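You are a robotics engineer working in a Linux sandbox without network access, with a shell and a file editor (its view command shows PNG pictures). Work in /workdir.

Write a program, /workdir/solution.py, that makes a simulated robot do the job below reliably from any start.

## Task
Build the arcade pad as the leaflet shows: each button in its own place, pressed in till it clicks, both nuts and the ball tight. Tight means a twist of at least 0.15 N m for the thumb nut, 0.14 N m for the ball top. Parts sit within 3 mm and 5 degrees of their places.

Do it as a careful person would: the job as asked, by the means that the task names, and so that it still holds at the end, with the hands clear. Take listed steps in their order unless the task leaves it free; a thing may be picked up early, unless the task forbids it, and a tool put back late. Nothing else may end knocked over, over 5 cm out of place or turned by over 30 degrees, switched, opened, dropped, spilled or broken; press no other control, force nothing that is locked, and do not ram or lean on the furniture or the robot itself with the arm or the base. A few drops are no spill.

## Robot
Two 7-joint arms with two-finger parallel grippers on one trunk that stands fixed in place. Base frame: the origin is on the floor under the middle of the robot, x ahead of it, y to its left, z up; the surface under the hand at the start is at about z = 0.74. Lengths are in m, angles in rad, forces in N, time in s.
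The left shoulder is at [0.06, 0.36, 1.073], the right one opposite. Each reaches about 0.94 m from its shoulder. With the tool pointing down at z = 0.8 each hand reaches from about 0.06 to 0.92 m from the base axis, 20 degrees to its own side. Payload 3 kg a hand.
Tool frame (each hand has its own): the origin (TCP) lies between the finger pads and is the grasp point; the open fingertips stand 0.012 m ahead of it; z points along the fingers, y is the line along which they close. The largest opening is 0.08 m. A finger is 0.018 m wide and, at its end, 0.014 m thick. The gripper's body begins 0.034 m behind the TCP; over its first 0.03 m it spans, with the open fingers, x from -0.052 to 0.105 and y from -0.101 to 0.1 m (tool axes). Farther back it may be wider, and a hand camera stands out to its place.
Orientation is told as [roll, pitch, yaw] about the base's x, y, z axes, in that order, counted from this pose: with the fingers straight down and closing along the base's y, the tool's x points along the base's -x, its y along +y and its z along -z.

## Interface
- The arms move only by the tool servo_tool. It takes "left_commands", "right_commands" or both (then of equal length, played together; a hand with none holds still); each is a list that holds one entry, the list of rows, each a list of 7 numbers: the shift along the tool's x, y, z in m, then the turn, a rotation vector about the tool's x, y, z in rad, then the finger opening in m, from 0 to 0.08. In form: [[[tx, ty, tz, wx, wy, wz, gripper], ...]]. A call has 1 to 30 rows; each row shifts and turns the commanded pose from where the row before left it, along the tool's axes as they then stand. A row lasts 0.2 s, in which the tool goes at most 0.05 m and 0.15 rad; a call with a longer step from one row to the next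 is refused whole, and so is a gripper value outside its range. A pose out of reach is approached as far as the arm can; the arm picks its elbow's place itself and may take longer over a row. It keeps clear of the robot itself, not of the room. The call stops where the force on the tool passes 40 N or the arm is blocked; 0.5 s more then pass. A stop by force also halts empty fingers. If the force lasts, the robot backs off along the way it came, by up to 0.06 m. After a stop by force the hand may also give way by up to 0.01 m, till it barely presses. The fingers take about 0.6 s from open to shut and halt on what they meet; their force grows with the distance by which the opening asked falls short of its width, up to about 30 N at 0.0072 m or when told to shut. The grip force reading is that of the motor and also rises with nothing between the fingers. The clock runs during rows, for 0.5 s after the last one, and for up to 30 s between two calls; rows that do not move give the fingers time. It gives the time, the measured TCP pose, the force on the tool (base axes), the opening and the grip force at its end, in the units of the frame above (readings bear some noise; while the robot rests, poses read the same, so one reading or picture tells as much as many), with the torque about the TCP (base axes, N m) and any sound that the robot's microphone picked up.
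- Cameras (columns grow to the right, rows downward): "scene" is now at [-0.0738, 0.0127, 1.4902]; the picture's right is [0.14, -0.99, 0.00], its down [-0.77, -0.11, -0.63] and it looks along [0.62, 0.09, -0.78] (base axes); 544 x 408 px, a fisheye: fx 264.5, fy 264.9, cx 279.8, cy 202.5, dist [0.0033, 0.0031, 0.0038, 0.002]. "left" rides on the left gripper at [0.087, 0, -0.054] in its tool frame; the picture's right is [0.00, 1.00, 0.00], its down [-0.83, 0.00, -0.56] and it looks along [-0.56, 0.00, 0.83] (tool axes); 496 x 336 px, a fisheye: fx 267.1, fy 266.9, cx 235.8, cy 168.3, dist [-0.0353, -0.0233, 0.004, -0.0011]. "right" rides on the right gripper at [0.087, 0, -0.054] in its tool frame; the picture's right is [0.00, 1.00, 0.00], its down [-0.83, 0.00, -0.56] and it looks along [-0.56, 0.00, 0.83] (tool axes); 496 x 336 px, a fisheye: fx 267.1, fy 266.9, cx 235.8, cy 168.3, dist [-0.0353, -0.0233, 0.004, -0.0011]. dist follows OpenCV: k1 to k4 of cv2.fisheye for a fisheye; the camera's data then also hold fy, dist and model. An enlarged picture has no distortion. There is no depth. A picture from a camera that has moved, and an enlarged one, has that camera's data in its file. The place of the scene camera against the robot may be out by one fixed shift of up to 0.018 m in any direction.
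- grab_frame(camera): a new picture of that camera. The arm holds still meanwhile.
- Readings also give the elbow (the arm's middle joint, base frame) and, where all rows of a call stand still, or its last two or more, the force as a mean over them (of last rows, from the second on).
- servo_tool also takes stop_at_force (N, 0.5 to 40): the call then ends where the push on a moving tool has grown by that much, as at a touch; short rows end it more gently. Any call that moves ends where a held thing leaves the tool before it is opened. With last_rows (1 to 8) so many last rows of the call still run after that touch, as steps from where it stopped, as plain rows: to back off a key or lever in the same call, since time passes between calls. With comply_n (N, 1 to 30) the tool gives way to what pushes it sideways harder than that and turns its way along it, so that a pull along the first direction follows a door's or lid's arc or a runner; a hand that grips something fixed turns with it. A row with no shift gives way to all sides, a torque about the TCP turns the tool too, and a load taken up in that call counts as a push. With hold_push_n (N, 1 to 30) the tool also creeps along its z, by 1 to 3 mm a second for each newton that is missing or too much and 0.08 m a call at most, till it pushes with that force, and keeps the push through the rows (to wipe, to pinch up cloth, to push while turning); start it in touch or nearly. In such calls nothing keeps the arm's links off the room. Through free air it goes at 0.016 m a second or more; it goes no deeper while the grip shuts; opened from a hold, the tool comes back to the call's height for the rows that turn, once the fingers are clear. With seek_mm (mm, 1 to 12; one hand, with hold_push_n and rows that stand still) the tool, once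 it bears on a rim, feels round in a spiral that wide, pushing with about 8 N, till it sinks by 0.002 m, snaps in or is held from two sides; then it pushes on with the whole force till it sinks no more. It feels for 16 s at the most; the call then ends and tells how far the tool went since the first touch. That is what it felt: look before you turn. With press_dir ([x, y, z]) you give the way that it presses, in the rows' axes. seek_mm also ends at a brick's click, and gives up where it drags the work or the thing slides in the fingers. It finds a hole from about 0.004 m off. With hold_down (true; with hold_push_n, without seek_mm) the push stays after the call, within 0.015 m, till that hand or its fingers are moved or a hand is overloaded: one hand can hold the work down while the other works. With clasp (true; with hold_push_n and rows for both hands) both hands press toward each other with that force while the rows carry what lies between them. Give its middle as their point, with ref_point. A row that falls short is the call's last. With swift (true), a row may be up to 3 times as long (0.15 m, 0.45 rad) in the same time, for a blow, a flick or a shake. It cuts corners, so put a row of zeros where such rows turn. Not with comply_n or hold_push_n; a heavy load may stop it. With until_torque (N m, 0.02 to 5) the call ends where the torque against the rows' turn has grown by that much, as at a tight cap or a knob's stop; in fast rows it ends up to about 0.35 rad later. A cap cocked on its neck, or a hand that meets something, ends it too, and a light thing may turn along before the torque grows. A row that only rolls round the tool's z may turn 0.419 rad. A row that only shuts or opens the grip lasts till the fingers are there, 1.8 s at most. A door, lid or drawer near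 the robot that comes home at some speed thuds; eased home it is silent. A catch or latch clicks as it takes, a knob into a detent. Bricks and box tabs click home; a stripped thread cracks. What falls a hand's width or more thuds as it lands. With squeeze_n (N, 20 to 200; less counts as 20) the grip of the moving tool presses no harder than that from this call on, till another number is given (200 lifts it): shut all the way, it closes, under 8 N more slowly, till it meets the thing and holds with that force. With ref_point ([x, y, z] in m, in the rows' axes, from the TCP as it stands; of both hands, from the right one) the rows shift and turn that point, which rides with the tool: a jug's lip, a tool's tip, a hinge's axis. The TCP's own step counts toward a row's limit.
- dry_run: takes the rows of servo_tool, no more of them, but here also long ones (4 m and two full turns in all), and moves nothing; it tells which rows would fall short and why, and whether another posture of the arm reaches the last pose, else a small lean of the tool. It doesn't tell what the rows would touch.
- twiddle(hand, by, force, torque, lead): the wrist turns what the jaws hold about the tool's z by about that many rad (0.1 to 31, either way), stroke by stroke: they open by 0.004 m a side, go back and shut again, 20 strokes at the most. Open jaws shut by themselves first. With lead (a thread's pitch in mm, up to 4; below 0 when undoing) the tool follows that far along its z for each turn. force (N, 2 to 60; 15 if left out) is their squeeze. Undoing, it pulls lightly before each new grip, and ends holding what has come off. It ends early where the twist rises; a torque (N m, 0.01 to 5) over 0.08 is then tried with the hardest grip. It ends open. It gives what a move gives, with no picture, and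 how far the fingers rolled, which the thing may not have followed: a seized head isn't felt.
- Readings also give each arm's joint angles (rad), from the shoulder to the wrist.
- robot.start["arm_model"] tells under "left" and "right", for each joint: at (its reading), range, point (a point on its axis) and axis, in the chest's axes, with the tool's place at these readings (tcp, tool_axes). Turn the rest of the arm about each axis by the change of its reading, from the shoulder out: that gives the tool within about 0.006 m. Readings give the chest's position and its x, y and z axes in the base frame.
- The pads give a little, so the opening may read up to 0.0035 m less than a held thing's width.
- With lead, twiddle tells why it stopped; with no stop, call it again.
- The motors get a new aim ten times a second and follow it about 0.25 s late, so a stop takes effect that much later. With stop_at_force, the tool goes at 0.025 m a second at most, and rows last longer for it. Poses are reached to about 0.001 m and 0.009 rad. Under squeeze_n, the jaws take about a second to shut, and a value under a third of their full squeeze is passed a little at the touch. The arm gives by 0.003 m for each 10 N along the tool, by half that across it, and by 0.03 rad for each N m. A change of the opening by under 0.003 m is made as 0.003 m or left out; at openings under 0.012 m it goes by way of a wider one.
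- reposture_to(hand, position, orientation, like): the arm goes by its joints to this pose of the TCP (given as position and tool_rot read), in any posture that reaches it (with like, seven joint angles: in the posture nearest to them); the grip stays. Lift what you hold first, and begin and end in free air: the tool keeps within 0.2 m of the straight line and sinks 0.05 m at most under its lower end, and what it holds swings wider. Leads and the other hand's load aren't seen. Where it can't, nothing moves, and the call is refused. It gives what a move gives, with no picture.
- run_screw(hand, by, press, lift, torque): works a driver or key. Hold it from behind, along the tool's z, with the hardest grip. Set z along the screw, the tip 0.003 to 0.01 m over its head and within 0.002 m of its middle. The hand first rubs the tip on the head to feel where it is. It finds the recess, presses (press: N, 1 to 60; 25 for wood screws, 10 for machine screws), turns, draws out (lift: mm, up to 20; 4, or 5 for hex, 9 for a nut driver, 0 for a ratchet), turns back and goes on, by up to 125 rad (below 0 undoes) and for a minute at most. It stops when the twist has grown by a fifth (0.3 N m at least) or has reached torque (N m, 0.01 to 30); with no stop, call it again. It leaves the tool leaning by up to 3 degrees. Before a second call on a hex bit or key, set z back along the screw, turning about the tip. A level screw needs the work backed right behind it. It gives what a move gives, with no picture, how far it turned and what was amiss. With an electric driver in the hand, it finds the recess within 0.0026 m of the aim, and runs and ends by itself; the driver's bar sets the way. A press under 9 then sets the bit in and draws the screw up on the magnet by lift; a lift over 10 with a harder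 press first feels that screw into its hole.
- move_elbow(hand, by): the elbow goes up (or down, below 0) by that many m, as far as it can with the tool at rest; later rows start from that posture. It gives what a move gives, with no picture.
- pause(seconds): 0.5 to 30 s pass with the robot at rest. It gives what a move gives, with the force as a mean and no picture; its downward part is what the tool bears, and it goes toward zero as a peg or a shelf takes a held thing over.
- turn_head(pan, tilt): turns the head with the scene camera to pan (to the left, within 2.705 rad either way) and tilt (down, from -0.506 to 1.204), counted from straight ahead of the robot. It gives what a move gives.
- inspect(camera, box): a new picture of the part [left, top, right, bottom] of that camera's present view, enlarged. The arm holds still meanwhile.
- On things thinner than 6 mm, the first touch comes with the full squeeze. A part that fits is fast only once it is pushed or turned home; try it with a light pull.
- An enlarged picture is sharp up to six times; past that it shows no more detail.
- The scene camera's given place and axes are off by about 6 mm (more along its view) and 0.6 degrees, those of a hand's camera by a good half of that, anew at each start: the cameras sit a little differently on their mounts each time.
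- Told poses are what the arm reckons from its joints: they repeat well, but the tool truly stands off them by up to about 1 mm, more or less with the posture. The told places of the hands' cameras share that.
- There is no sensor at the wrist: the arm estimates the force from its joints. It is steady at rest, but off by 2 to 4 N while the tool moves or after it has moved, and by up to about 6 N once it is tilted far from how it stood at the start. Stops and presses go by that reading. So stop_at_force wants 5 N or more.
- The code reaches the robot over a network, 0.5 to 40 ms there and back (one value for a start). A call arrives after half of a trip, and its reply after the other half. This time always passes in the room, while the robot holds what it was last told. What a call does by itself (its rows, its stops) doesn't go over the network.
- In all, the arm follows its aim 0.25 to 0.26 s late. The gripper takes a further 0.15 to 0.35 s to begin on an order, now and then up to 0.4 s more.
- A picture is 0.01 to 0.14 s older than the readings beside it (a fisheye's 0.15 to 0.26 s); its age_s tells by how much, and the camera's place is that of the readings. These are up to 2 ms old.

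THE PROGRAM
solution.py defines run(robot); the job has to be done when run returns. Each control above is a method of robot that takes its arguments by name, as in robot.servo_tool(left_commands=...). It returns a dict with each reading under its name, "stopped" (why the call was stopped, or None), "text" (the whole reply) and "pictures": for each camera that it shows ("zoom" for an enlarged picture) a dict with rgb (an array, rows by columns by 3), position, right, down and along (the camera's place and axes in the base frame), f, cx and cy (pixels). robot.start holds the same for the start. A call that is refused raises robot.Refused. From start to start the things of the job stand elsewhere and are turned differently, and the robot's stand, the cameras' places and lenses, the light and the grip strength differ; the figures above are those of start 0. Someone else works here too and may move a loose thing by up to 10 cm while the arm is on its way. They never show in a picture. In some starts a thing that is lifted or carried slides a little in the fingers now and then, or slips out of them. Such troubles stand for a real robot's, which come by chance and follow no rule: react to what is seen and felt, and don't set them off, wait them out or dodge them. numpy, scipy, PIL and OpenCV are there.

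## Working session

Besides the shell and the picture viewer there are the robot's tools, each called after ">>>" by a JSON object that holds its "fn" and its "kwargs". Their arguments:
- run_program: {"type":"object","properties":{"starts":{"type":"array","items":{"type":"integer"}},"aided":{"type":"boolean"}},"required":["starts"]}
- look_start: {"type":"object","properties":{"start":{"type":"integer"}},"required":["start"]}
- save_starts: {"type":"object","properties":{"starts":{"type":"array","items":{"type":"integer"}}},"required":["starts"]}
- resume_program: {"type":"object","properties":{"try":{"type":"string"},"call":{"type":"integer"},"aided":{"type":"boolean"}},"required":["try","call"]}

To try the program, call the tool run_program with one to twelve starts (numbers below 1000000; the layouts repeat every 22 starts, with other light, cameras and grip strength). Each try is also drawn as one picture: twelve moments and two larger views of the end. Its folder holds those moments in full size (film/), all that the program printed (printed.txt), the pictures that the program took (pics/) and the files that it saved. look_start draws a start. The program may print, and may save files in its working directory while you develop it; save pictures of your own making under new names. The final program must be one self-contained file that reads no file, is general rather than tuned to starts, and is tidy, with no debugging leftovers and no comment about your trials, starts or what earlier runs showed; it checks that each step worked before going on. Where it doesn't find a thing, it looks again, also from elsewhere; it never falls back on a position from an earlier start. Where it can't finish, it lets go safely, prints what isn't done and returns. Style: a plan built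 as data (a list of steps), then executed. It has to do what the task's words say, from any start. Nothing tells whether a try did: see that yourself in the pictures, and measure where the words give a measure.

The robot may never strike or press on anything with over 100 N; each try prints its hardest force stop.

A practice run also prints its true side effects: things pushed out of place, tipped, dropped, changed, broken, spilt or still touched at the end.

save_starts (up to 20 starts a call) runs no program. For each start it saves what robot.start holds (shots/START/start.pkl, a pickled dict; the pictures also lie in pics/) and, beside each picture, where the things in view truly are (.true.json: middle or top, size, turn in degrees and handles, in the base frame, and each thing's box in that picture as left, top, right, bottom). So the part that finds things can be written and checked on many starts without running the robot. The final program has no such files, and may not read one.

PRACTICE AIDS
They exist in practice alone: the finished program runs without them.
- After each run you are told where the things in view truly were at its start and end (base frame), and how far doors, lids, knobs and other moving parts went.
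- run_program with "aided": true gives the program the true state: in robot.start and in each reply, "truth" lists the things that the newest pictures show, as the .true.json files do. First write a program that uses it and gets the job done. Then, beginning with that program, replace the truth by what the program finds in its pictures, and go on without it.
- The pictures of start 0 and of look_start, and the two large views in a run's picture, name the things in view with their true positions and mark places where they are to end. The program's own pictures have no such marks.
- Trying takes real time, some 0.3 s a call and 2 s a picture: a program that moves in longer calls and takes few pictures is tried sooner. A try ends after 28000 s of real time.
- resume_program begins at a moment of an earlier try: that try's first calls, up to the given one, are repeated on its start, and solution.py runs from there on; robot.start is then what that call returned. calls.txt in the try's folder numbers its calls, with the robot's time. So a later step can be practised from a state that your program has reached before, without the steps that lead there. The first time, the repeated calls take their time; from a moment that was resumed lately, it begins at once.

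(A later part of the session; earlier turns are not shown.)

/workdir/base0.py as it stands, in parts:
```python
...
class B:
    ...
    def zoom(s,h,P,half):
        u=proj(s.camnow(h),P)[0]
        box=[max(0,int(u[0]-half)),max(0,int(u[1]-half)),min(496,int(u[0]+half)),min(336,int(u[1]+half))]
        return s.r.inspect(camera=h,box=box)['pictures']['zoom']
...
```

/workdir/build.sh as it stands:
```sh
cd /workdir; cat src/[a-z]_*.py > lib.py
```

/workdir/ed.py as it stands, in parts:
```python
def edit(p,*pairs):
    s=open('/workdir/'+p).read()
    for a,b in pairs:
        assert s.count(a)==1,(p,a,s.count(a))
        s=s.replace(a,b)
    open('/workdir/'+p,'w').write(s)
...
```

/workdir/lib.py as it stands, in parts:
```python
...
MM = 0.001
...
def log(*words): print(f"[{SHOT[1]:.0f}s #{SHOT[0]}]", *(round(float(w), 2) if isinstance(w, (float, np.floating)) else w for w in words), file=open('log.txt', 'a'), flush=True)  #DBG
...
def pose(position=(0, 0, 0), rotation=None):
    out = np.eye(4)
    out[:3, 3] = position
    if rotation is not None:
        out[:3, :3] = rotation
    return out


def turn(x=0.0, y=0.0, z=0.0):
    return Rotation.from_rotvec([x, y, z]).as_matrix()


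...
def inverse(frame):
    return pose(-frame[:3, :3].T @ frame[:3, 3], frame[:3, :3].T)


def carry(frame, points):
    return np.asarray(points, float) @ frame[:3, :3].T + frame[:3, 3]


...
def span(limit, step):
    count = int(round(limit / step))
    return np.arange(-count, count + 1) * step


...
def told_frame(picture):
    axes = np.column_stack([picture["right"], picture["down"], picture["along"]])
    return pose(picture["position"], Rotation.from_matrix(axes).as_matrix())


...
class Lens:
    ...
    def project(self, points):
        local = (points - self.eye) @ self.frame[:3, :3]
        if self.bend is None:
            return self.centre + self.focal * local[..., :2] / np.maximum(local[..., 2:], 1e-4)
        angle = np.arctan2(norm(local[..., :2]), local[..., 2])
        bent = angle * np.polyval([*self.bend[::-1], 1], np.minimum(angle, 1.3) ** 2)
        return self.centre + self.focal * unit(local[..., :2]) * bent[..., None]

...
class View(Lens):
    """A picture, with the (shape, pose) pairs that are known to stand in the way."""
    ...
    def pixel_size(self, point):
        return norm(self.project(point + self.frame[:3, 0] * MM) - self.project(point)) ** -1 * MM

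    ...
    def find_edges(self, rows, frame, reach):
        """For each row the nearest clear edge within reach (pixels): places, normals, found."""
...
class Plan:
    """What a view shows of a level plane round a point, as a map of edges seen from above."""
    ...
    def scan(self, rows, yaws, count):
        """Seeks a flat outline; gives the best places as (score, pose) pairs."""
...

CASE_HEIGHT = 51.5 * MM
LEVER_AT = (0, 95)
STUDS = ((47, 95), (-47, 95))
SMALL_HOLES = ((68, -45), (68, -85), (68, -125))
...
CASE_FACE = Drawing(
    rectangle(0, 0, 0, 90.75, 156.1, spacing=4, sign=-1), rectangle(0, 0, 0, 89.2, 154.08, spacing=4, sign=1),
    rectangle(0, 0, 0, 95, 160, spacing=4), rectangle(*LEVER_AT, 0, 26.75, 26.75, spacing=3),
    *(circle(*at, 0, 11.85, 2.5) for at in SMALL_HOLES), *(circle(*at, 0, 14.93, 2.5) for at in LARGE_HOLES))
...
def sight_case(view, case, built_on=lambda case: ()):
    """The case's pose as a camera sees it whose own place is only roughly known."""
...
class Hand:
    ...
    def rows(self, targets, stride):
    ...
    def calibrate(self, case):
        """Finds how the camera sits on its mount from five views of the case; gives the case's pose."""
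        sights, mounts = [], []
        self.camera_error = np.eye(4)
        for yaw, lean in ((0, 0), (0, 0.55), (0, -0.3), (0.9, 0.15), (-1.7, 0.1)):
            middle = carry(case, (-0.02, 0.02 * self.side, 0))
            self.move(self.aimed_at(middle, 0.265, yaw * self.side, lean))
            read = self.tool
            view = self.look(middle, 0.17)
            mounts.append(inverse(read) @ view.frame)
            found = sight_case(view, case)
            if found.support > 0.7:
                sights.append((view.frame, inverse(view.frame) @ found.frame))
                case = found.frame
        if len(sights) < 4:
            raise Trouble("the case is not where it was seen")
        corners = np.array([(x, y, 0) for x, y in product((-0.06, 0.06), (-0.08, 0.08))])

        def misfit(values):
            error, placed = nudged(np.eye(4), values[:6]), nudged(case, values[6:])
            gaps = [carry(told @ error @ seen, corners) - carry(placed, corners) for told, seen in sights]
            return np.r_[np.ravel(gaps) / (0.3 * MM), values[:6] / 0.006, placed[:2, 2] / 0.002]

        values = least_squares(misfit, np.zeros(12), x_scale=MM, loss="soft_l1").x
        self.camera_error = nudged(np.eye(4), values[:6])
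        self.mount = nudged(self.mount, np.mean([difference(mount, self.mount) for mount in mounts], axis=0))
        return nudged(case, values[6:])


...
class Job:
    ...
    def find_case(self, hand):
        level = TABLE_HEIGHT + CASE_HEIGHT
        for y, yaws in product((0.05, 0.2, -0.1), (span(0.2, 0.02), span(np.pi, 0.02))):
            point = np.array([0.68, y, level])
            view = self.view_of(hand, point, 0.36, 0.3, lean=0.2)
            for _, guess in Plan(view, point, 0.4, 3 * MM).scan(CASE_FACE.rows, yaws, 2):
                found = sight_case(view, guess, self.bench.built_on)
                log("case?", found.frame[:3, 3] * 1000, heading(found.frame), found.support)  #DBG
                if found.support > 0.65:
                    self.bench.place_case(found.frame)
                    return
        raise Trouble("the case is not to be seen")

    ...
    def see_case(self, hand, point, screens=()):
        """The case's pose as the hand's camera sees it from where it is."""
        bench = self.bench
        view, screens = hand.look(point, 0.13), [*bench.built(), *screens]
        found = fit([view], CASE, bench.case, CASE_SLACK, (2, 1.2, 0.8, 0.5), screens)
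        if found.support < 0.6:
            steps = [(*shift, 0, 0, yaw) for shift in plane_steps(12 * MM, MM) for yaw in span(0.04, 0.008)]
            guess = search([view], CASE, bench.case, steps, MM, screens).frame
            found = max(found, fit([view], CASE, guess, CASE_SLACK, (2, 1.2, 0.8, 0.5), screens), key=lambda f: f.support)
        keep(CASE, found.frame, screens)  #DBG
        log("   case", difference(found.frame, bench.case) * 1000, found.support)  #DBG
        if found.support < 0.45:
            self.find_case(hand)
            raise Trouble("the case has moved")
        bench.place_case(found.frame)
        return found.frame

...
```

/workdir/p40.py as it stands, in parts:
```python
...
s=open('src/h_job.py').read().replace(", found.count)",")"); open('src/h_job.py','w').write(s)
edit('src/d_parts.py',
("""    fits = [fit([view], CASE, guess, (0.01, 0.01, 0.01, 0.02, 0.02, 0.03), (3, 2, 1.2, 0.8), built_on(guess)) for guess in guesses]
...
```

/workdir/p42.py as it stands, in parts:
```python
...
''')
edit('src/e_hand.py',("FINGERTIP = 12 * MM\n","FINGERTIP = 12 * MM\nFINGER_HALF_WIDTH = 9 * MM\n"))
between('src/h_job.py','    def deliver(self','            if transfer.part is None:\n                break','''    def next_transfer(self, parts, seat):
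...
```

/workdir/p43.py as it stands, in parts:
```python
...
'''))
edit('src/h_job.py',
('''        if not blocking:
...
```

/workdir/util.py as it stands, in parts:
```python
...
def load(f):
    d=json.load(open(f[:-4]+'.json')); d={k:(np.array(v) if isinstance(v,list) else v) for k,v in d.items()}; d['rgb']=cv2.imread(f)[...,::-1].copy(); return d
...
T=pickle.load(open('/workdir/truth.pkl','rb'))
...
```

View /workdir/runs/044_start41/pics/006_zoom.png

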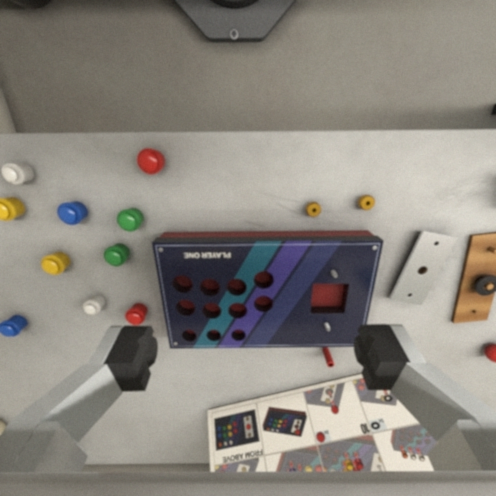

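```bash
cd /workdir; grep -h "case?" runs/*/log.txt | awk '{print $NF}' | awk '$1>0.4' | sort -n | tr '\n' ' '; echo; for f in runs/0[2-4]*/log.txt; do grep -m1 "case?" $f | awk -v f=$f '{print f, $NF}'; done | sort -k2 -n | head -12; cat util.py | head -60
```

```text
0.57 0.57 0.59 0.59 0.6 0.6 0.61 0.61 0.63 0.63 0.64 0.64 0.64 0.64 0.64 0.65 0.65 0.65 0.72 0.73 0.75 0.77 0.79 0.8 0.8 0.81 0.81 0.85 0.85 0.86 0.86 0.87 0.87 0.89 0.89 0.9 0.9 0.9 0.9 0.9 0.9 0.9 0.9 0.92 0.93 0.94 0.94 0.94 0.94 0.94 0.94 0.94 0.94 0.94 0.94 0.94 0.94 0.95 0.95 0.95 0.96 0.96 0.96 0.96 0.97 0.97 0.97 0.97 0.97 0.97 0.99 0.99 
runs/044_start41/log.txt 0.61
runs/039_start51/log.txt 0.73
runs/041_start34/log.txt 0.75
runs/039_start46/log.txt 0.77
runs/037_start9/log.txt 0.79
runs/028_start31/log.txt 0.8
runs/038_start31/log.txt 0.8
runs/039_start47/log.txt 0.81
runs/039_start48/log.txt 0.81
runs/028_start26/log.txt 0.85
runs/038_start26/log.txt 0.85
runs/028_start22/log.txt 0.86
import json,glob,pickle,os
from lib import *
np.set_printoptions(suppress=True,linewidth=170,precision=3)
def load(f):
    d=json.load(open(f[:-4]+'.json')); d={k:(np.array(v) if isinstance(v,list) else v) for k,v in d.items()}; d['rgb']=cv2.imread(f)[...,::-1].copy(); return d
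def draw(v,items,k=1.):
    im=cv2.resize(np.ascontiguousarray(v.rgb),None,fx=k,fy=k)
    for (sh,F),col in zip(items,[(0,255,0),(255,0,255),(255,255,0)]*9):
        for u in v.trace(v.edges(sh,F),F)[0]: cv2.circle(im,(int((u[0]+.5)*k*16-8),int((u[1]+.5)*k*16-8)),12,col,-1,cv2.LINE_AA,4)
    return np.ascontiguousarray(im[::-1,::-1])
def sheet(ims,cols,out='m.png'):
    ims=list(ims); ims+=[ims[0]*0]*(-len(ims)%cols)
    cv2.imwrite(out,np.vstack([np.hstack(ims[i:i+cols]) for i in range(0,len(ims),cols)])[...,::-1])
CASES={0:(.665,.07),1:(.665,.02),2:(.715,.02),3:(.715,.12),4:(.715,.17),5:(.665,.02),6:(.665,.02),7:(.665,-.03),8:(.665,.12),9:(.665,.12),10:(.665,.17)}
T=pickle.load(open('/workdir/truth.pkl','rb'))
def kind_of(n):
    for k,v in (('large',LARGE_BUTTON),('small',SMALL_BUTTON),('lever unit',LEVER),('plate',PLATE),('nut',NUT),('sleeve',SLEEVE),('washer',WASHER),('ball',BALL)):
        if k in n: return v
def survey(i):
    A=pickle.load(open(f'/workdir/runs/008_start{i}/data.pkl','rb'))
    return [View(d['pic'],d['frame'],[(Shape(PALM,*finger_blocks(.08)),d['tool'])]) for d in A['data']],A['C']['right']
def true_frame(t): return upright(*t['centre'][:2],t['foot_top_z'][0],np.radians(t['yaw']+(90 if 'plate' in t['name'] else 0)))
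```

```bash
cd /workdir; cat > t47.py <<'E'
from util import *
for f in ('runs/044_start41/pics/006_zoom.png','runs/044_start41/pics/014_zoom.png',sorted(glob.glob('runs/042_start19/pics/*zoom.png'))[0],sorted(glob.glob('runs/041_start34/pics/*zoom.png'))[0]):
    d=load(f); v=View(d,told_frame(d))
    g=Plan(v,np.array([.68,.05,.7915]),.4,3*MM).scan(CASE_FACE.rows,span(.2,.02),1)[0][1]
    F=sight_case(v,g); rows=CASE_FACE.rows
    pl,n,seen=v.find_edges(rows,F.frame,2); miss=((pl-v.project(carry(F.frame,rows[:,:3])))*n).sum(1); ok=seen&(abs(miss)<.9)
    a=np.abs(rows[:,:2])*1000
    G={'line out':(abs(a[:,0]-90.75)<.1)|(abs(a[:,1]-156.1)<.1),'line in':(abs(a[:,0]-89.2)<.1)|(abs(a[:,1]-154.08)<.1),'rim':(abs(a[:,0]-95)<.1)|(abs(a[:,1]-160)<.1)}
    G['holes']=~(G['line out']|G['line in']|G['rim'])
    print(f[5:16],round(F.support,2),'grain',round(v.grain,3),'px',round(v.pixel_size(F.frame[:3,3])*1000,2),{k:(int(m.sum()),round(ok[m].mean(),2)) for k,m in G.items()})
E
python3 t47.py
```

```text
044_start41 0.59 grain 0.045 px 1.52 {'line out': (246, np.float64(0.59)), 'line in': (252, np.float64(0.34)), 'rim': (256, np.float64(0.79)), 'holes': (466, np.float64(0.63))}
044_start41 0.64 grain 0.046 px 1.52 {'line out': (246, np.float64(0.3)), 'line in': (252, np.float64(0.64)), 'rim': (256, np.float64(0.91)), 'holes': (466, np.float64(0.64))}
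042_start19 0.85 grain 0.026 px 1.51 {'line out': (246, np.float64(0.63)), 'line in': (252, np.float64(0.87)), 'rim': (256, np.float64(0.92)), 'holes': (466, np.float64(0.99))}
041_start34 0.75 grain 0.033 px 1.45 {'line out': (246, np.float64(0.93)), 'line in': (252, np.float64(0.23)), 'rim': (256, np.float64(0.81)), 'holes': (466, np.float64(0.91))}
```

```bash
cd /workdir; cat > p44.py <<'E'
from ed import *
edit('src/h_job.py',('if found.support > 0.65:','if found.support > CASE_SEEN:'),
('''        if found.support < 0.45:
            self.find_case(hand)''','''        if found.support < CASE_SEEN:
            self.find_case(hand)'''))
edit('src/d_parts.py',('CASE_HEIGHT = 51.5 * MM\n','CASE_HEIGHT = 51.5 * MM\nCASE_SEEN = 0.42    # the share of its edges that a picture has to show\n'))
edit('src/e_hand.py',('''            if found.support > 0.7:
                sights.append((view.frame, inverse(view.frame) @ found.frame))
                case = found.frame
''','''            log("   sight", found.support, found.frame[:3, 3] * 1000)  #DBG
            if found.support > CASE_SEEN:
                sights.append((view.frame, inverse(view.frame) @ found.frame))
                case = found.frame
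'''))
E
PYTHONPATH=. python3 p44.py; sh build.sh; cp lib.py solution.py; grep -c . solution.py
```

```text
1724
```

>>> {"fn": "run_program", "kwargs": {"starts": [41]}}

```text
start 41: the program ran to its end; ended at 2038 s after 754 calls; force stops 0; side effects: none; picture: runs/045_start41/film.png
truly, at the start (base frame, m): lever unit middle [0.604, 0.437, 0.774], turned -160.0 degrees; lever plate middle [0.735, 0.32, 0.756], turned -102.0 degrees; shaft sleeve middle [0.915, 0.188, 0.759], turned -174.0 degrees; dust washer middle [0.762, 0.431, 0.761], turned -84.0 degrees; thumb nut middle [0.627, 0.216, 0.748], turned -110.0 degrees; thumb nut middle [0.636, 0.139, 0.748], turned 178.0 degrees; ball top middle [0.913, 0.504, 0.756], turned 174.0 degrees; large red pushbutton middle [0.818, -0.152, 0.755], turned -179.0 degrees; large red pushbutton middle [0.567, -0.087, 0.755], turned -4.0 degrees; large yellow pushbutton middle [0.63, -0.306, 0.755], turned 1.0 degrees; large yellow pushbutton middle [0.719, -0.262, 0.755], turned -110.0 degrees; large green pushbutton middle [0.648, -0.13, 0.755], turned 96.0 degrees; large green pushbutton middle [0.705, -0.163, 0.755], turned 71.0 degrees; large blue pushbutton middle [0.637, -0.213, 0.755], turned -155.0 degrees; large blue pushbutton middle [0.84, -0.374, 0.755], turned 120.0 degrees; small white pushbutton middle [0.798, -0.221, 0.755], turned 123.0 degrees
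truly, at the end (base frame, m): lever unit middle [0.737, 0.164, 0.806], turned -180.0 degrees; lever plate middle [0.736, 0.164, 0.794], turned -90.0 degrees; shaft sleeve middle [0.915, 0.188, 0.759], turned -174.0 degrees; dust washer middle [0.762, 0.431, 0.761], turned -84.0 degrees; thumb nut middle [0.783, 0.165, 0.805], turned -112.0 degrees; thumb nut middle [0.689, 0.164, 0.805], turned 167.0 degrees; ball top middle [0.913, 0.504, 0.756], turned 174.0 degrees; large red pushbutton middle [0.745, 0.064, 0.787], turned 153.0 degrees; large red pushbutton middle [0.703, 0.064, 0.787], turned -20.0 degrees; large yellow pushbutton middle [0.715, 0.024, 0.787], turned 84.0 degrees; large yellow pushbutton middle [0.757, 0.024, 0.787], turned -90.0 degrees; large green pushbutton middle [0.715, -0.016, 0.787], turned 162.0 degrees; large green pushbutton middle [0.757, -0.016, 0.787], turned 52.0 degrees; large blue pushbutton middle [0.71, -0.056, 0.787], turned -99.0 degrees; large blue pushbutton middle [0.752, -0.056, 0.787], turned 161.0 degrees; small white pushbutton middle [0.805, -0.015, 0.787], turned -148.0 degrees
Setback with the lever plate: the left hand stopped in row 7 (left hand): the held thing left the tool; the commanded pose is now the measured one.
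Setback with the large blue button: the right hand stopped in row 6 (right hand): the held thing left the tool; the commanded pose is now the measured one.
Setback with the shaft sleeve: something is in the way at the shaft sleeve.
Setback with the shaft sleeve: something is in the way at the shaft sleeve.
Setback with the shaft sleeve: something is in the way at the shaft sleeve.
Setback with the shaft sleeve: something is in the way at the shaft sleeve.
Setback with the shaft sleeve: something is in the way at the shaft sleeve.
Setback with the shaft sleeve: something is in the way at the shaft sleeve.
Stopped: something is in the way at the shaft sleeve. Not done: shaft sleeve, dust washer, ball top
```

```bash
cd /workdir; L=runs/045_start41/log.txt; grep -E "sight|calibrated|missing|apart" $L | cut -c1-170; echo; grep -n "" $L | tail -48 | cut -c1-260
```

```text
[16s #2]    sight 0.88 [763.55  73.59 790.47]
[18s #3]    sight 0.92 [763.68  72.85 790.97]
[22s #4]    sight 0.73 [764.09  72.62 789.48]
[25s #5]    sight 0.9 [764.75  73.53 791.02]
[30s #6]    sight 0.81 [763.18  70.5  791.19]
[30s #6] calibrated right [764.77  71.62 791.53] [-0.97  0.91 -0.1 ]
[61s #11]    sight 0.99 [764.58  70.33 796.95]
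[64s #12]    sight 0.97 [766.24  70.44 796.98]
[66s #13]    sight 0.93 [762.87  70.42 796.73]
[70s #14]    sight 0.97 [765.29  70.77 797.13]
[76s #15]    sight 0.95 [765.15  70.35 796.94]
[76s #15] calibrated left [765.19  70.48 790.91] [ 0.76 -2.29  5.38]
[140s #23] apart [[0.4201768109399366, 0.4201768109399366, 0.9634924506419681], [0.8409419286721067, 0.8409419286721067, 0.4906782181931054], [0.8477248600147397, 0.84772

284:[1511s #174]    case [ 0.23 -0.09  0.62  1.13 -4.59 -0.52] 0.68
285:[1511s #174]    off [ 0.29 -0.47 24.09  1.58  2.59  4.3 ]
286:[1515s #174]    in (0, 0) 13.17 [ 1.6 -0.7  1.5] 
287:[1519s #175]    case [ 0.21  0.26  0.36  1.75 -0.26  0.76] 0.64
288:[1519s #176]    seated large blue button [-1.66 -0.4   2.71  1.2  -2.42  0.  ] 1.0
289:[1526s #176]    !! right snap stopped in row 13 (right hand): the force on the tool changed by as much as was asked; the commanded pose now lies on the row's line, as far along as the tool got
290:[1527s #176]    press [0.02 0.43 1.64] [ 3.1 -0.6  0.4]
291:[1530s #177]    case [ 0.19 -0.11  0.35 -1.41 -2.06 -0.02] 0.64
292:[1530s #178]    seated large blue button [-1.09 -0.38  1.17  1.71 -0.94  0.  ] 0.98
293:[1586s #178]    pushed left [-38.    -0.47  -0.  ] [-40.49   0.63   6.18  -2.52 -14.04   7.14] [10.3 -2.7  6.8] 
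294:[1598s #179] case? [733.47  70.46 791.05] 0.02 0.92
295:[1598s #179] shaft sleeve left effort 5.44 lean 0.6 from [0.91 0.19] relay
296:[1636s #180]    pick [ 0.31 -0.48  0.07  0.   -0.   -0.  ] 0.96
297:[1643s #180]    !! left None stopped in row 5 (left hand): the arm was blocked (forearm on something outside); the commanded pose is now the measured one
298:[1644s #180]    blocked [  4.41   0.22  11.39  -4.99 -11.37   4.58] [ 0.1 -2.6  0.3] [0.01, 0.05, -0.04] [0.38 0.31 1.05] [0.084, 1.388, 0.236, 0.777, -0.726, 0.457, -2.44]
299:[1644s #180] TROUBLE something is in the way at the shaft sleeve
300:[1663s #182]    traces shaft sleeve [[926.0, 189.0, 740.0]] [0.91 0.19 0.74]
301:[1675s #185]    examined shaft sleeve [926.05 188.54 739.72] [914.88 188.37 739.1 ] 0.0 2.99 0.98
302:[1675s #185] shaft sleeve left effort 8.44 lean 0.6 from [0.91 0.19] relay
303:[1713s #186]    pick [ 0.23 -0.02 -0.15  0.   -0.   -0.  ] 0.96
304:[1719s #186]    blocked [ 2.08 -0.35  8.45 -2.69 -9.2   1.59] [ 0.3 -3.9  0.5] [0.15, -0.13, 0.06] [0.38 0.3  1.06] [0.187, 1.367, 0.021, 0.812, -0.419, 0.4, -2.55]
305:[1719s #186] TROUBLE something is in the way at the shaft sleeve
306:[1738s #188]    traces shaft sleeve [[926.0, 189.0, 740.0]] [0.92 0.19 0.74]
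307:[1751s #191]    examined shaft sleeve [925.96 188.56 739.72] [915.08 188.24 739.15] 0.0 10.61 0.98
308:[1751s #191] shaft sleeve left effort 11.44 lean 0.6 from [0.92 0.19] relay
309:[1789s #192]    pick [-0.14 -0.17 -0.06  0.   -0.   -0.  ] 0.96
310:[1794s #192]    !! left None stopped in row 3 (left hand): the arm was blocked (forearm on something outside); the commanded pose is now the measured one
311:[1795s #192]    blocked [ 0.55 -1.27  5.27 -0.07  1.    3.95] [ 0.4 -3.3  0.3] [0.05, 0.08, 0.03] [0.38 0.3  1.06] [0.18, 1.361, 0.04, 0.822, -0.457, 0.408, -2.525]
312:[1795s #192] TROUBLE something is in the way at the shaft sleeve
313:[1815s #194]    traces shaft sleeve [[926.0, 189.0, 740.0]] [0.91 0.19 0.74]
314:[1827s #197]    examined shaft sleeve [926.11 188.9  739.72] [913.63 188.32 740.29] 0.0 4.15 0.89
315:[1827s #197] shaft sleeve left effort 14.34 lean 0.6 from [0.91 0.19] relay
316:[1865s #198]    pick [ 1.47 -0.17 -0.21  0.   -0.   -0.  ] 0.95
317:[1871s #198]    !! left None stopped in row 4 (left hand): the arm was blocked; the commanded pose is now the measured one
318:[1872s #198]    blocked [ 1.09 -0.04  5.05 -0.06  1.    3.2 ] [ 0.5 -3.9  1.5] [0.01, 0.21, 0.0] [0.38 0.3  1.06] [0.166, 1.368, 0.065, 0.81, -0.485, 0.417, -2.524]
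319:[1872s #198] TROUBLE something is in the way at the shaft sleeve
320:[1891s #200]    traces shaft sleeve [[926.0, 189.0, 740.0]] [0.92 0.19 0.74]
321:[1904s #203]    examined shaft sleeve [926.1  188.85 739.72] [914.96 188.35 739.24] 0.0 -3.11 0.98
322:[1904s #203] shaft sleeve left effort 17.44 lean 0.6 from [0.91 0.19] relay
323:[1942s #204]    pick [ 0.06 -0.36 -0.06  0.   -0.    0.  ] 0.96
324:[1948s #204]    blocked [ 1.77 -0.88  6.27 -1.88 -9.14  1.16] [ 0.  -2.7  0.7] [-0.06, -0.09, 0.0] [0.38 0.3  1.05] [0.15, 1.375, 0.096, 0.803, -0.538, 0.414, -2.503]
325:[1948s #204] TROUBLE something is in the way at the shaft sleeve
326:[1967s #206]    traces shaft sleeve [[926.0, 189.0, 740.0], [909.0, 198.0, 740.0]] [0.92 0.19 0.74]
327:[1980s #209]    examined shaft sleeve [925.83 188.96 739.72] [915.03 188.26 738.99] 0.0 3.45 0.98
328:[1980s #209] shaft sleeve left effort 20.44 lean 0.6 from [0.92 0.19] relay
329:[2018s #210]    pick [ 0.02 -0.18 -0.12  0.   -0.   -0.  ] 0.96
330:[2024s #210]    blocked [0.15 0.82 3.12 1.33 5.1  2.07] [ 1.1 -2.5  1.2] [-0.03, 0.08, -0.01] [0.38 0.3  1.06] [0.164, 1.372, 0.068, 0.808, -0.487, 0.419, -2.525]
331:[2024s #210] TROUBLE something is in the way at the shaft sleeve
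```

```bash
cd /workdir; ls runs/045_start41/film; grep -n "" runs/045_start41/calls.txt | sed -n '596,640p' | cut -c1-200; cat mk.sh; cat src/dev.py 2>/dev/null | head -40; ls
```

```text
00_0s.png
01_43s.png
02_89s.png
03_139s.png
04_200s.png
05_290s.png
06_596s.png
07_912s.png
08_1258s.png
09_1491s.png
10_1746s.png
11_2038s.png
596:596 1523.0 s servo_tool
597:597 1526.2 s servo_tool
598:598 1527.1 s servo_tool
599:599 1528.4 s servo_tool
600:600 1530.1 s servo_tool
601:601 1530.1 s inspect
602:602 1530.2 s inspect
603:603 1565.3 s servo_tool
604:604 1566.6 s servo_tool
605:605 1573.7 s servo_tool
606:606 1574.4 s servo_tool
607:607 1575.7 s servo_tool
608:608 1580.4 s servo_tool
609:609 1586.1 s servo_tool
610:610 1588.0 s servo_tool
611:611 1590.1 s servo_tool
612:612 1596.7 s servo_tool
613:613 1598.0 s servo_tool
614:614 1598.0 s inspect
615:615 1635.1 s servo_tool
616:616 1636.4 s servo_tool
617:617 1636.5 s inspect
618:618 1638.4 s servo_tool
619:619 1641.5 s servo_tool
620:620 1642.9 s servo_tool
621:621 1643.8 s servo_tool
622:622 1644.9 s servo_tool
623:623 1646.8 s servo_tool
624:624 1648.9 s servo_tool
625:625 1655.9 s servo_tool
626:626 1656.8 s servo_tool
627:627 1658.1 s servo_tool
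628:628 1658.1 s inspect
629:629 1661.3 s servo_tool
630:630 1662.6 s servo_tool
631:631 1662.6 s inspect
632:632 1666.3 s servo_tool
633:633 1667.6 s servo_tool
634:634 1667.6 s inspect
635:635 1670.2 s servo_tool
636:636 1671.5 s servo_tool
637:637 1671.5 s inspect
638:638 1673.9 s servo_tool
639:639 1675.2 s servo_tool
640:640 1675.2 s inspect
cd /workdir; sh build.sh; cat lib.py dev.py $1 > solution.py
base0.py
build.sh
cache0.pkl
dev.py
e1.py
e10.py
e11.py
e12.py
e13.py
e14.py
e15.py
e16.py
e2.py
e3.py
e3lib.py
e4.py
e4r.py
e5.py
e5r.py
e6.py
e7.py
e8.py
e9.py
ed.py
final.sh
final_v40.py
final_v42.py
g1.py
g2.pkl
g2.py
g3.pkl
g3.py
g4.py
g5.py
last.sh
lib.py
lint.py
m.png
m2.png
m3.png
mk.sh
mont.py
p39.py
p40.py
p41.py
p42.py
p43.py
p44.py
pics
pics.py
runs
shots
show.sh
solution.py
src
src_v20
src_v28
src_v38
src_v39
src_v40
src_v41
src_v42
start0
t1.py
t10.py
t11.py
t12.py
t13.py
t14.py
t15.py
t16.py
t17.py
t18.py
t19.py
t2.py
t20.py
t21.py
t22.py
t23.py
t24.py
t25.py
t26.py
t27.py
t28.py
t29.py
t3.py
t30.py
t31.py
t32.py
t33.py
t34.py
t35.py
t36.py
t37.py
t38.py
t39.py
t4.py
t40.py
t41.py
t42.py
t43.py
t44.py
t45.py
t46.py
t47.py
t5.py
t6.py
t7.py
t8.py
t9.py
truth.pkl
util.py
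worlds.pkl
```

View /workdir/runs/045_start41/film.png

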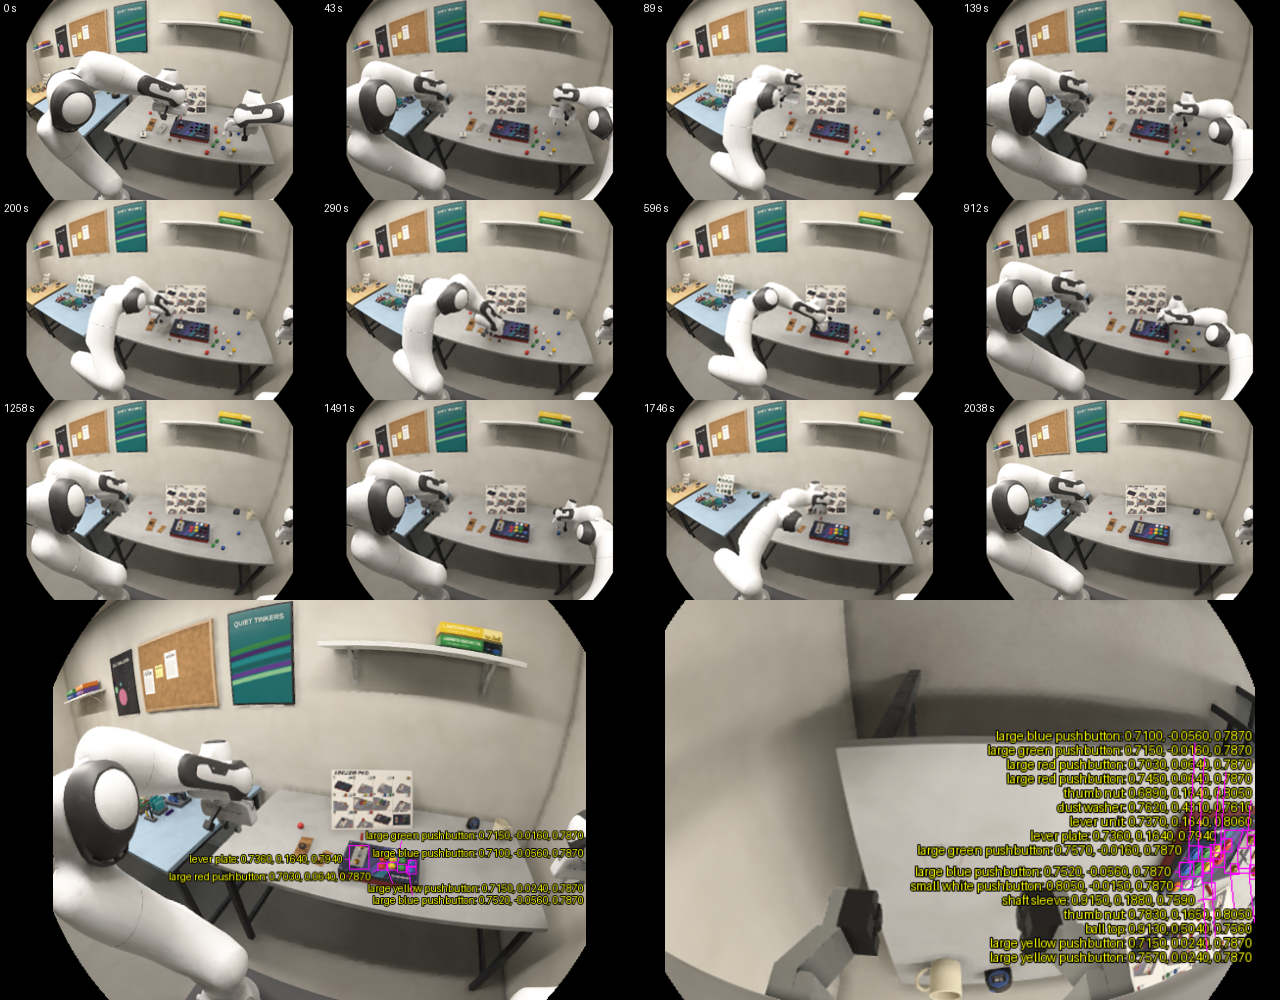

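```bash
cd /workdir; cat dev.py | head -30; cat > t48.py <<'E'
from util import *
S=pickle.load(open('shots/19/start.pkl','rb'))
def fk(name,q):
    m=S['arm_model'][name]; T=pose(np.array(S['chest position'])); out=[]
    for p,a,q0,qq in zip(np.array(m['point']),np.array(m['axis']),m['at'],q):
        Rm=turn(*(a*(qq-q0))); T=T@pose(p-Rm@p,Rm); out.append((carry(T,p),T[:3,:3]@a))
    return out,carry(T,np.array(m['tcp'])),T[:3,:3]@np.array(m['tool_axes']).T
if __name__=='__main__':
  for q,cx in (([0.084, 1.388, 0.236, 0.777, -0.726, 0.457, -2.44],.7335),([0.187, 1.367, 0.021, 0.812, -0.419, 0.4, -2.55],.734),([0.18, 1.361, 0.04, 0.822, -0.457, 0.408, -2.525],.735),([0.164, 1.372, 0.068, 0.808, -0.487, 0.419, -2.525],.736)):
    J,tcp,ax=fk('left',q); w=J[4][0]; a5=J[4][1]; a6=J[5][1]; top=np.array([cx,.165,.84])
    F=np.column_stack([np.cross(a6,a5),a6,a5])
    print('tcp',tcp,'ahead',ax[:,2],'wrist',w,J[5][0],'a5',a5,'a6',a6,'shaft top in link5',(top-w)@F*1000)
  for n in ('left','right'):
    m=S['arm_model'][n]; print(n,np.array(m['axis']).round(2).tolist(),np.array(m['point']).round(3).tolist())
E
python3 t48.py
```

```text
import pickle, glob, json, time
def base_job(robot,i):
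    class R0: start=pickle.load(open(f'/workdir/shots/{i}/start.pkl','rb'))
    job=Job(R0,PLAN)
    for h in job.hands: h.robot=robot; h.note(robot.start); h.opening=min(.08,h.width)
    return job
def restored(robot,i,f):
    job=base_job(robot,i); S=pickle.load(open(f,'rb')); b=job.bench
    for p,(a,c,d) in zip(b.parts,S['parts']): p.frame,p.seat,p.last_seen=a,c,d
    b.case,b.area=S['case'],S['area']; b.furniture={globals()[k]:v for k,v in S['furniture'].items()}
    for h,(m,e) in zip(job.hands,S['hands']):
        h.mount,h.camera_error=m,e
        if h.name==S['hand']: job.hand=h
    return job
def from_keep(robot,i,run):
    job=base_job(robot,i); b=job.bench; w=pickle.load(open('/workdir/worlds.pkl','rb'))[i]
    K=pickle.load(open(f'/workdir/runs/{run}/keep.pkl','rb'))
    F=sorted(glob.glob(f'/workdir/runs/{run}/pics/*zoom.json'),key=lambda f:int(f.split('/')[-1].split('_')[0]))
    for h in job.hands:
        n=max(k for k in K if K[k]['hand']==h.name); told=told_frame(json.load(open(F[n-1])))
        h.camera_error=inverse(told)@K[n]['frame']; h.mount=inverse(K[n]['tool'])@told
    b.case=upright(*w['case'][:3,3],heading(w['case'])); b.furniture={LEAFLET:w['leaflet'],STAND:w['stand'],RACK:upright(*w['frames'][1][:2,3],b.table,heading(w['frames'][1]))}
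    P=[f[:2,3] for f in w['frames']]; b.area=np.min(P,0),np.max(P,0)
    for p,f in zip(b.parts,w['frames']): p.frame=f
    return job
tcp [0.918 0.189 0.78 ] ahead [ 0.572  0.035 -0.82 ] wrist [0.74  0.234 0.91 ] [0.74  0.234 0.91 ] a5 [-0.808  0.233  0.541] a6 [0.475 0.801 0.365] shaft top in link5 [-17.749 -84.297 -48.505]
tcp [0.916 0.188 0.776] ahead [ 0.569  0.034 -0.821] wrist [0.735 0.226 0.904] [0.735 0.226 0.904] a5 [-0.803  0.168  0.571] a6 [0.403 0.859 0.315] shaft top in link5 [-19.926 -72.974 -45.899]
tcp [0.914 0.186 0.775] ahead [ 0.564  0.038 -0.825] wrist [0.735 0.225 0.905] [0.735 0.225 0.905] a5 [-0.8    0.175  0.574] a6 [0.42  0.847 0.326] shaft top in link5 [-18.675 -71.642 -48.122]
tcp [0.914 0.188 0.772] ahead [ 0.559  0.037 -0.828] wrist [0.736 0.227 0.903] [0.736 0.227 0.903] a5 [-0.801  0.182  0.571] a6 [0.424 0.846 0.324] shaft top in link5 [-16.013 -72.944 -47.684]
left [[0.0, 0.0, -1.0], [0.2, 0.98, 0.0], [0.22, -0.04, -0.97], [0.33, 0.94, 0.03], [-0.84, 0.28, 0.47], [0.31, 0.95, 0.0], [0.0, 0.0, 1.0]] [[0.06, 0.36, 0.0], [0.06, 0.36, 0.0], [-0.009, 0.374, 0.308], [0.067, 0.347, 0.326], [0.425, 0.227, 0.22], [0.425, 0.227, 0.22], [0.509, 0.199, 0.113]]
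right [[0.0, 0.0, 1.0], [-0.1, 1.0, 0.0], [-0.11, -0.01, 0.99], [-0.18, 0.98, -0.01], [0.87, 0.15, -0.47], [-0.17, 0.98, 0.0], [0.0, 0.0, -1.0]] [[0.06, -0.36, 0.0], [0.06, -0.36, 0.0], [0.026, -0.363, 0.314], [0.107, -0.349, 0.323], [0.479, -0.282, 0.216], [0.479, -0.282, 0.216], [0.566, -0.266, 0.11]]
```

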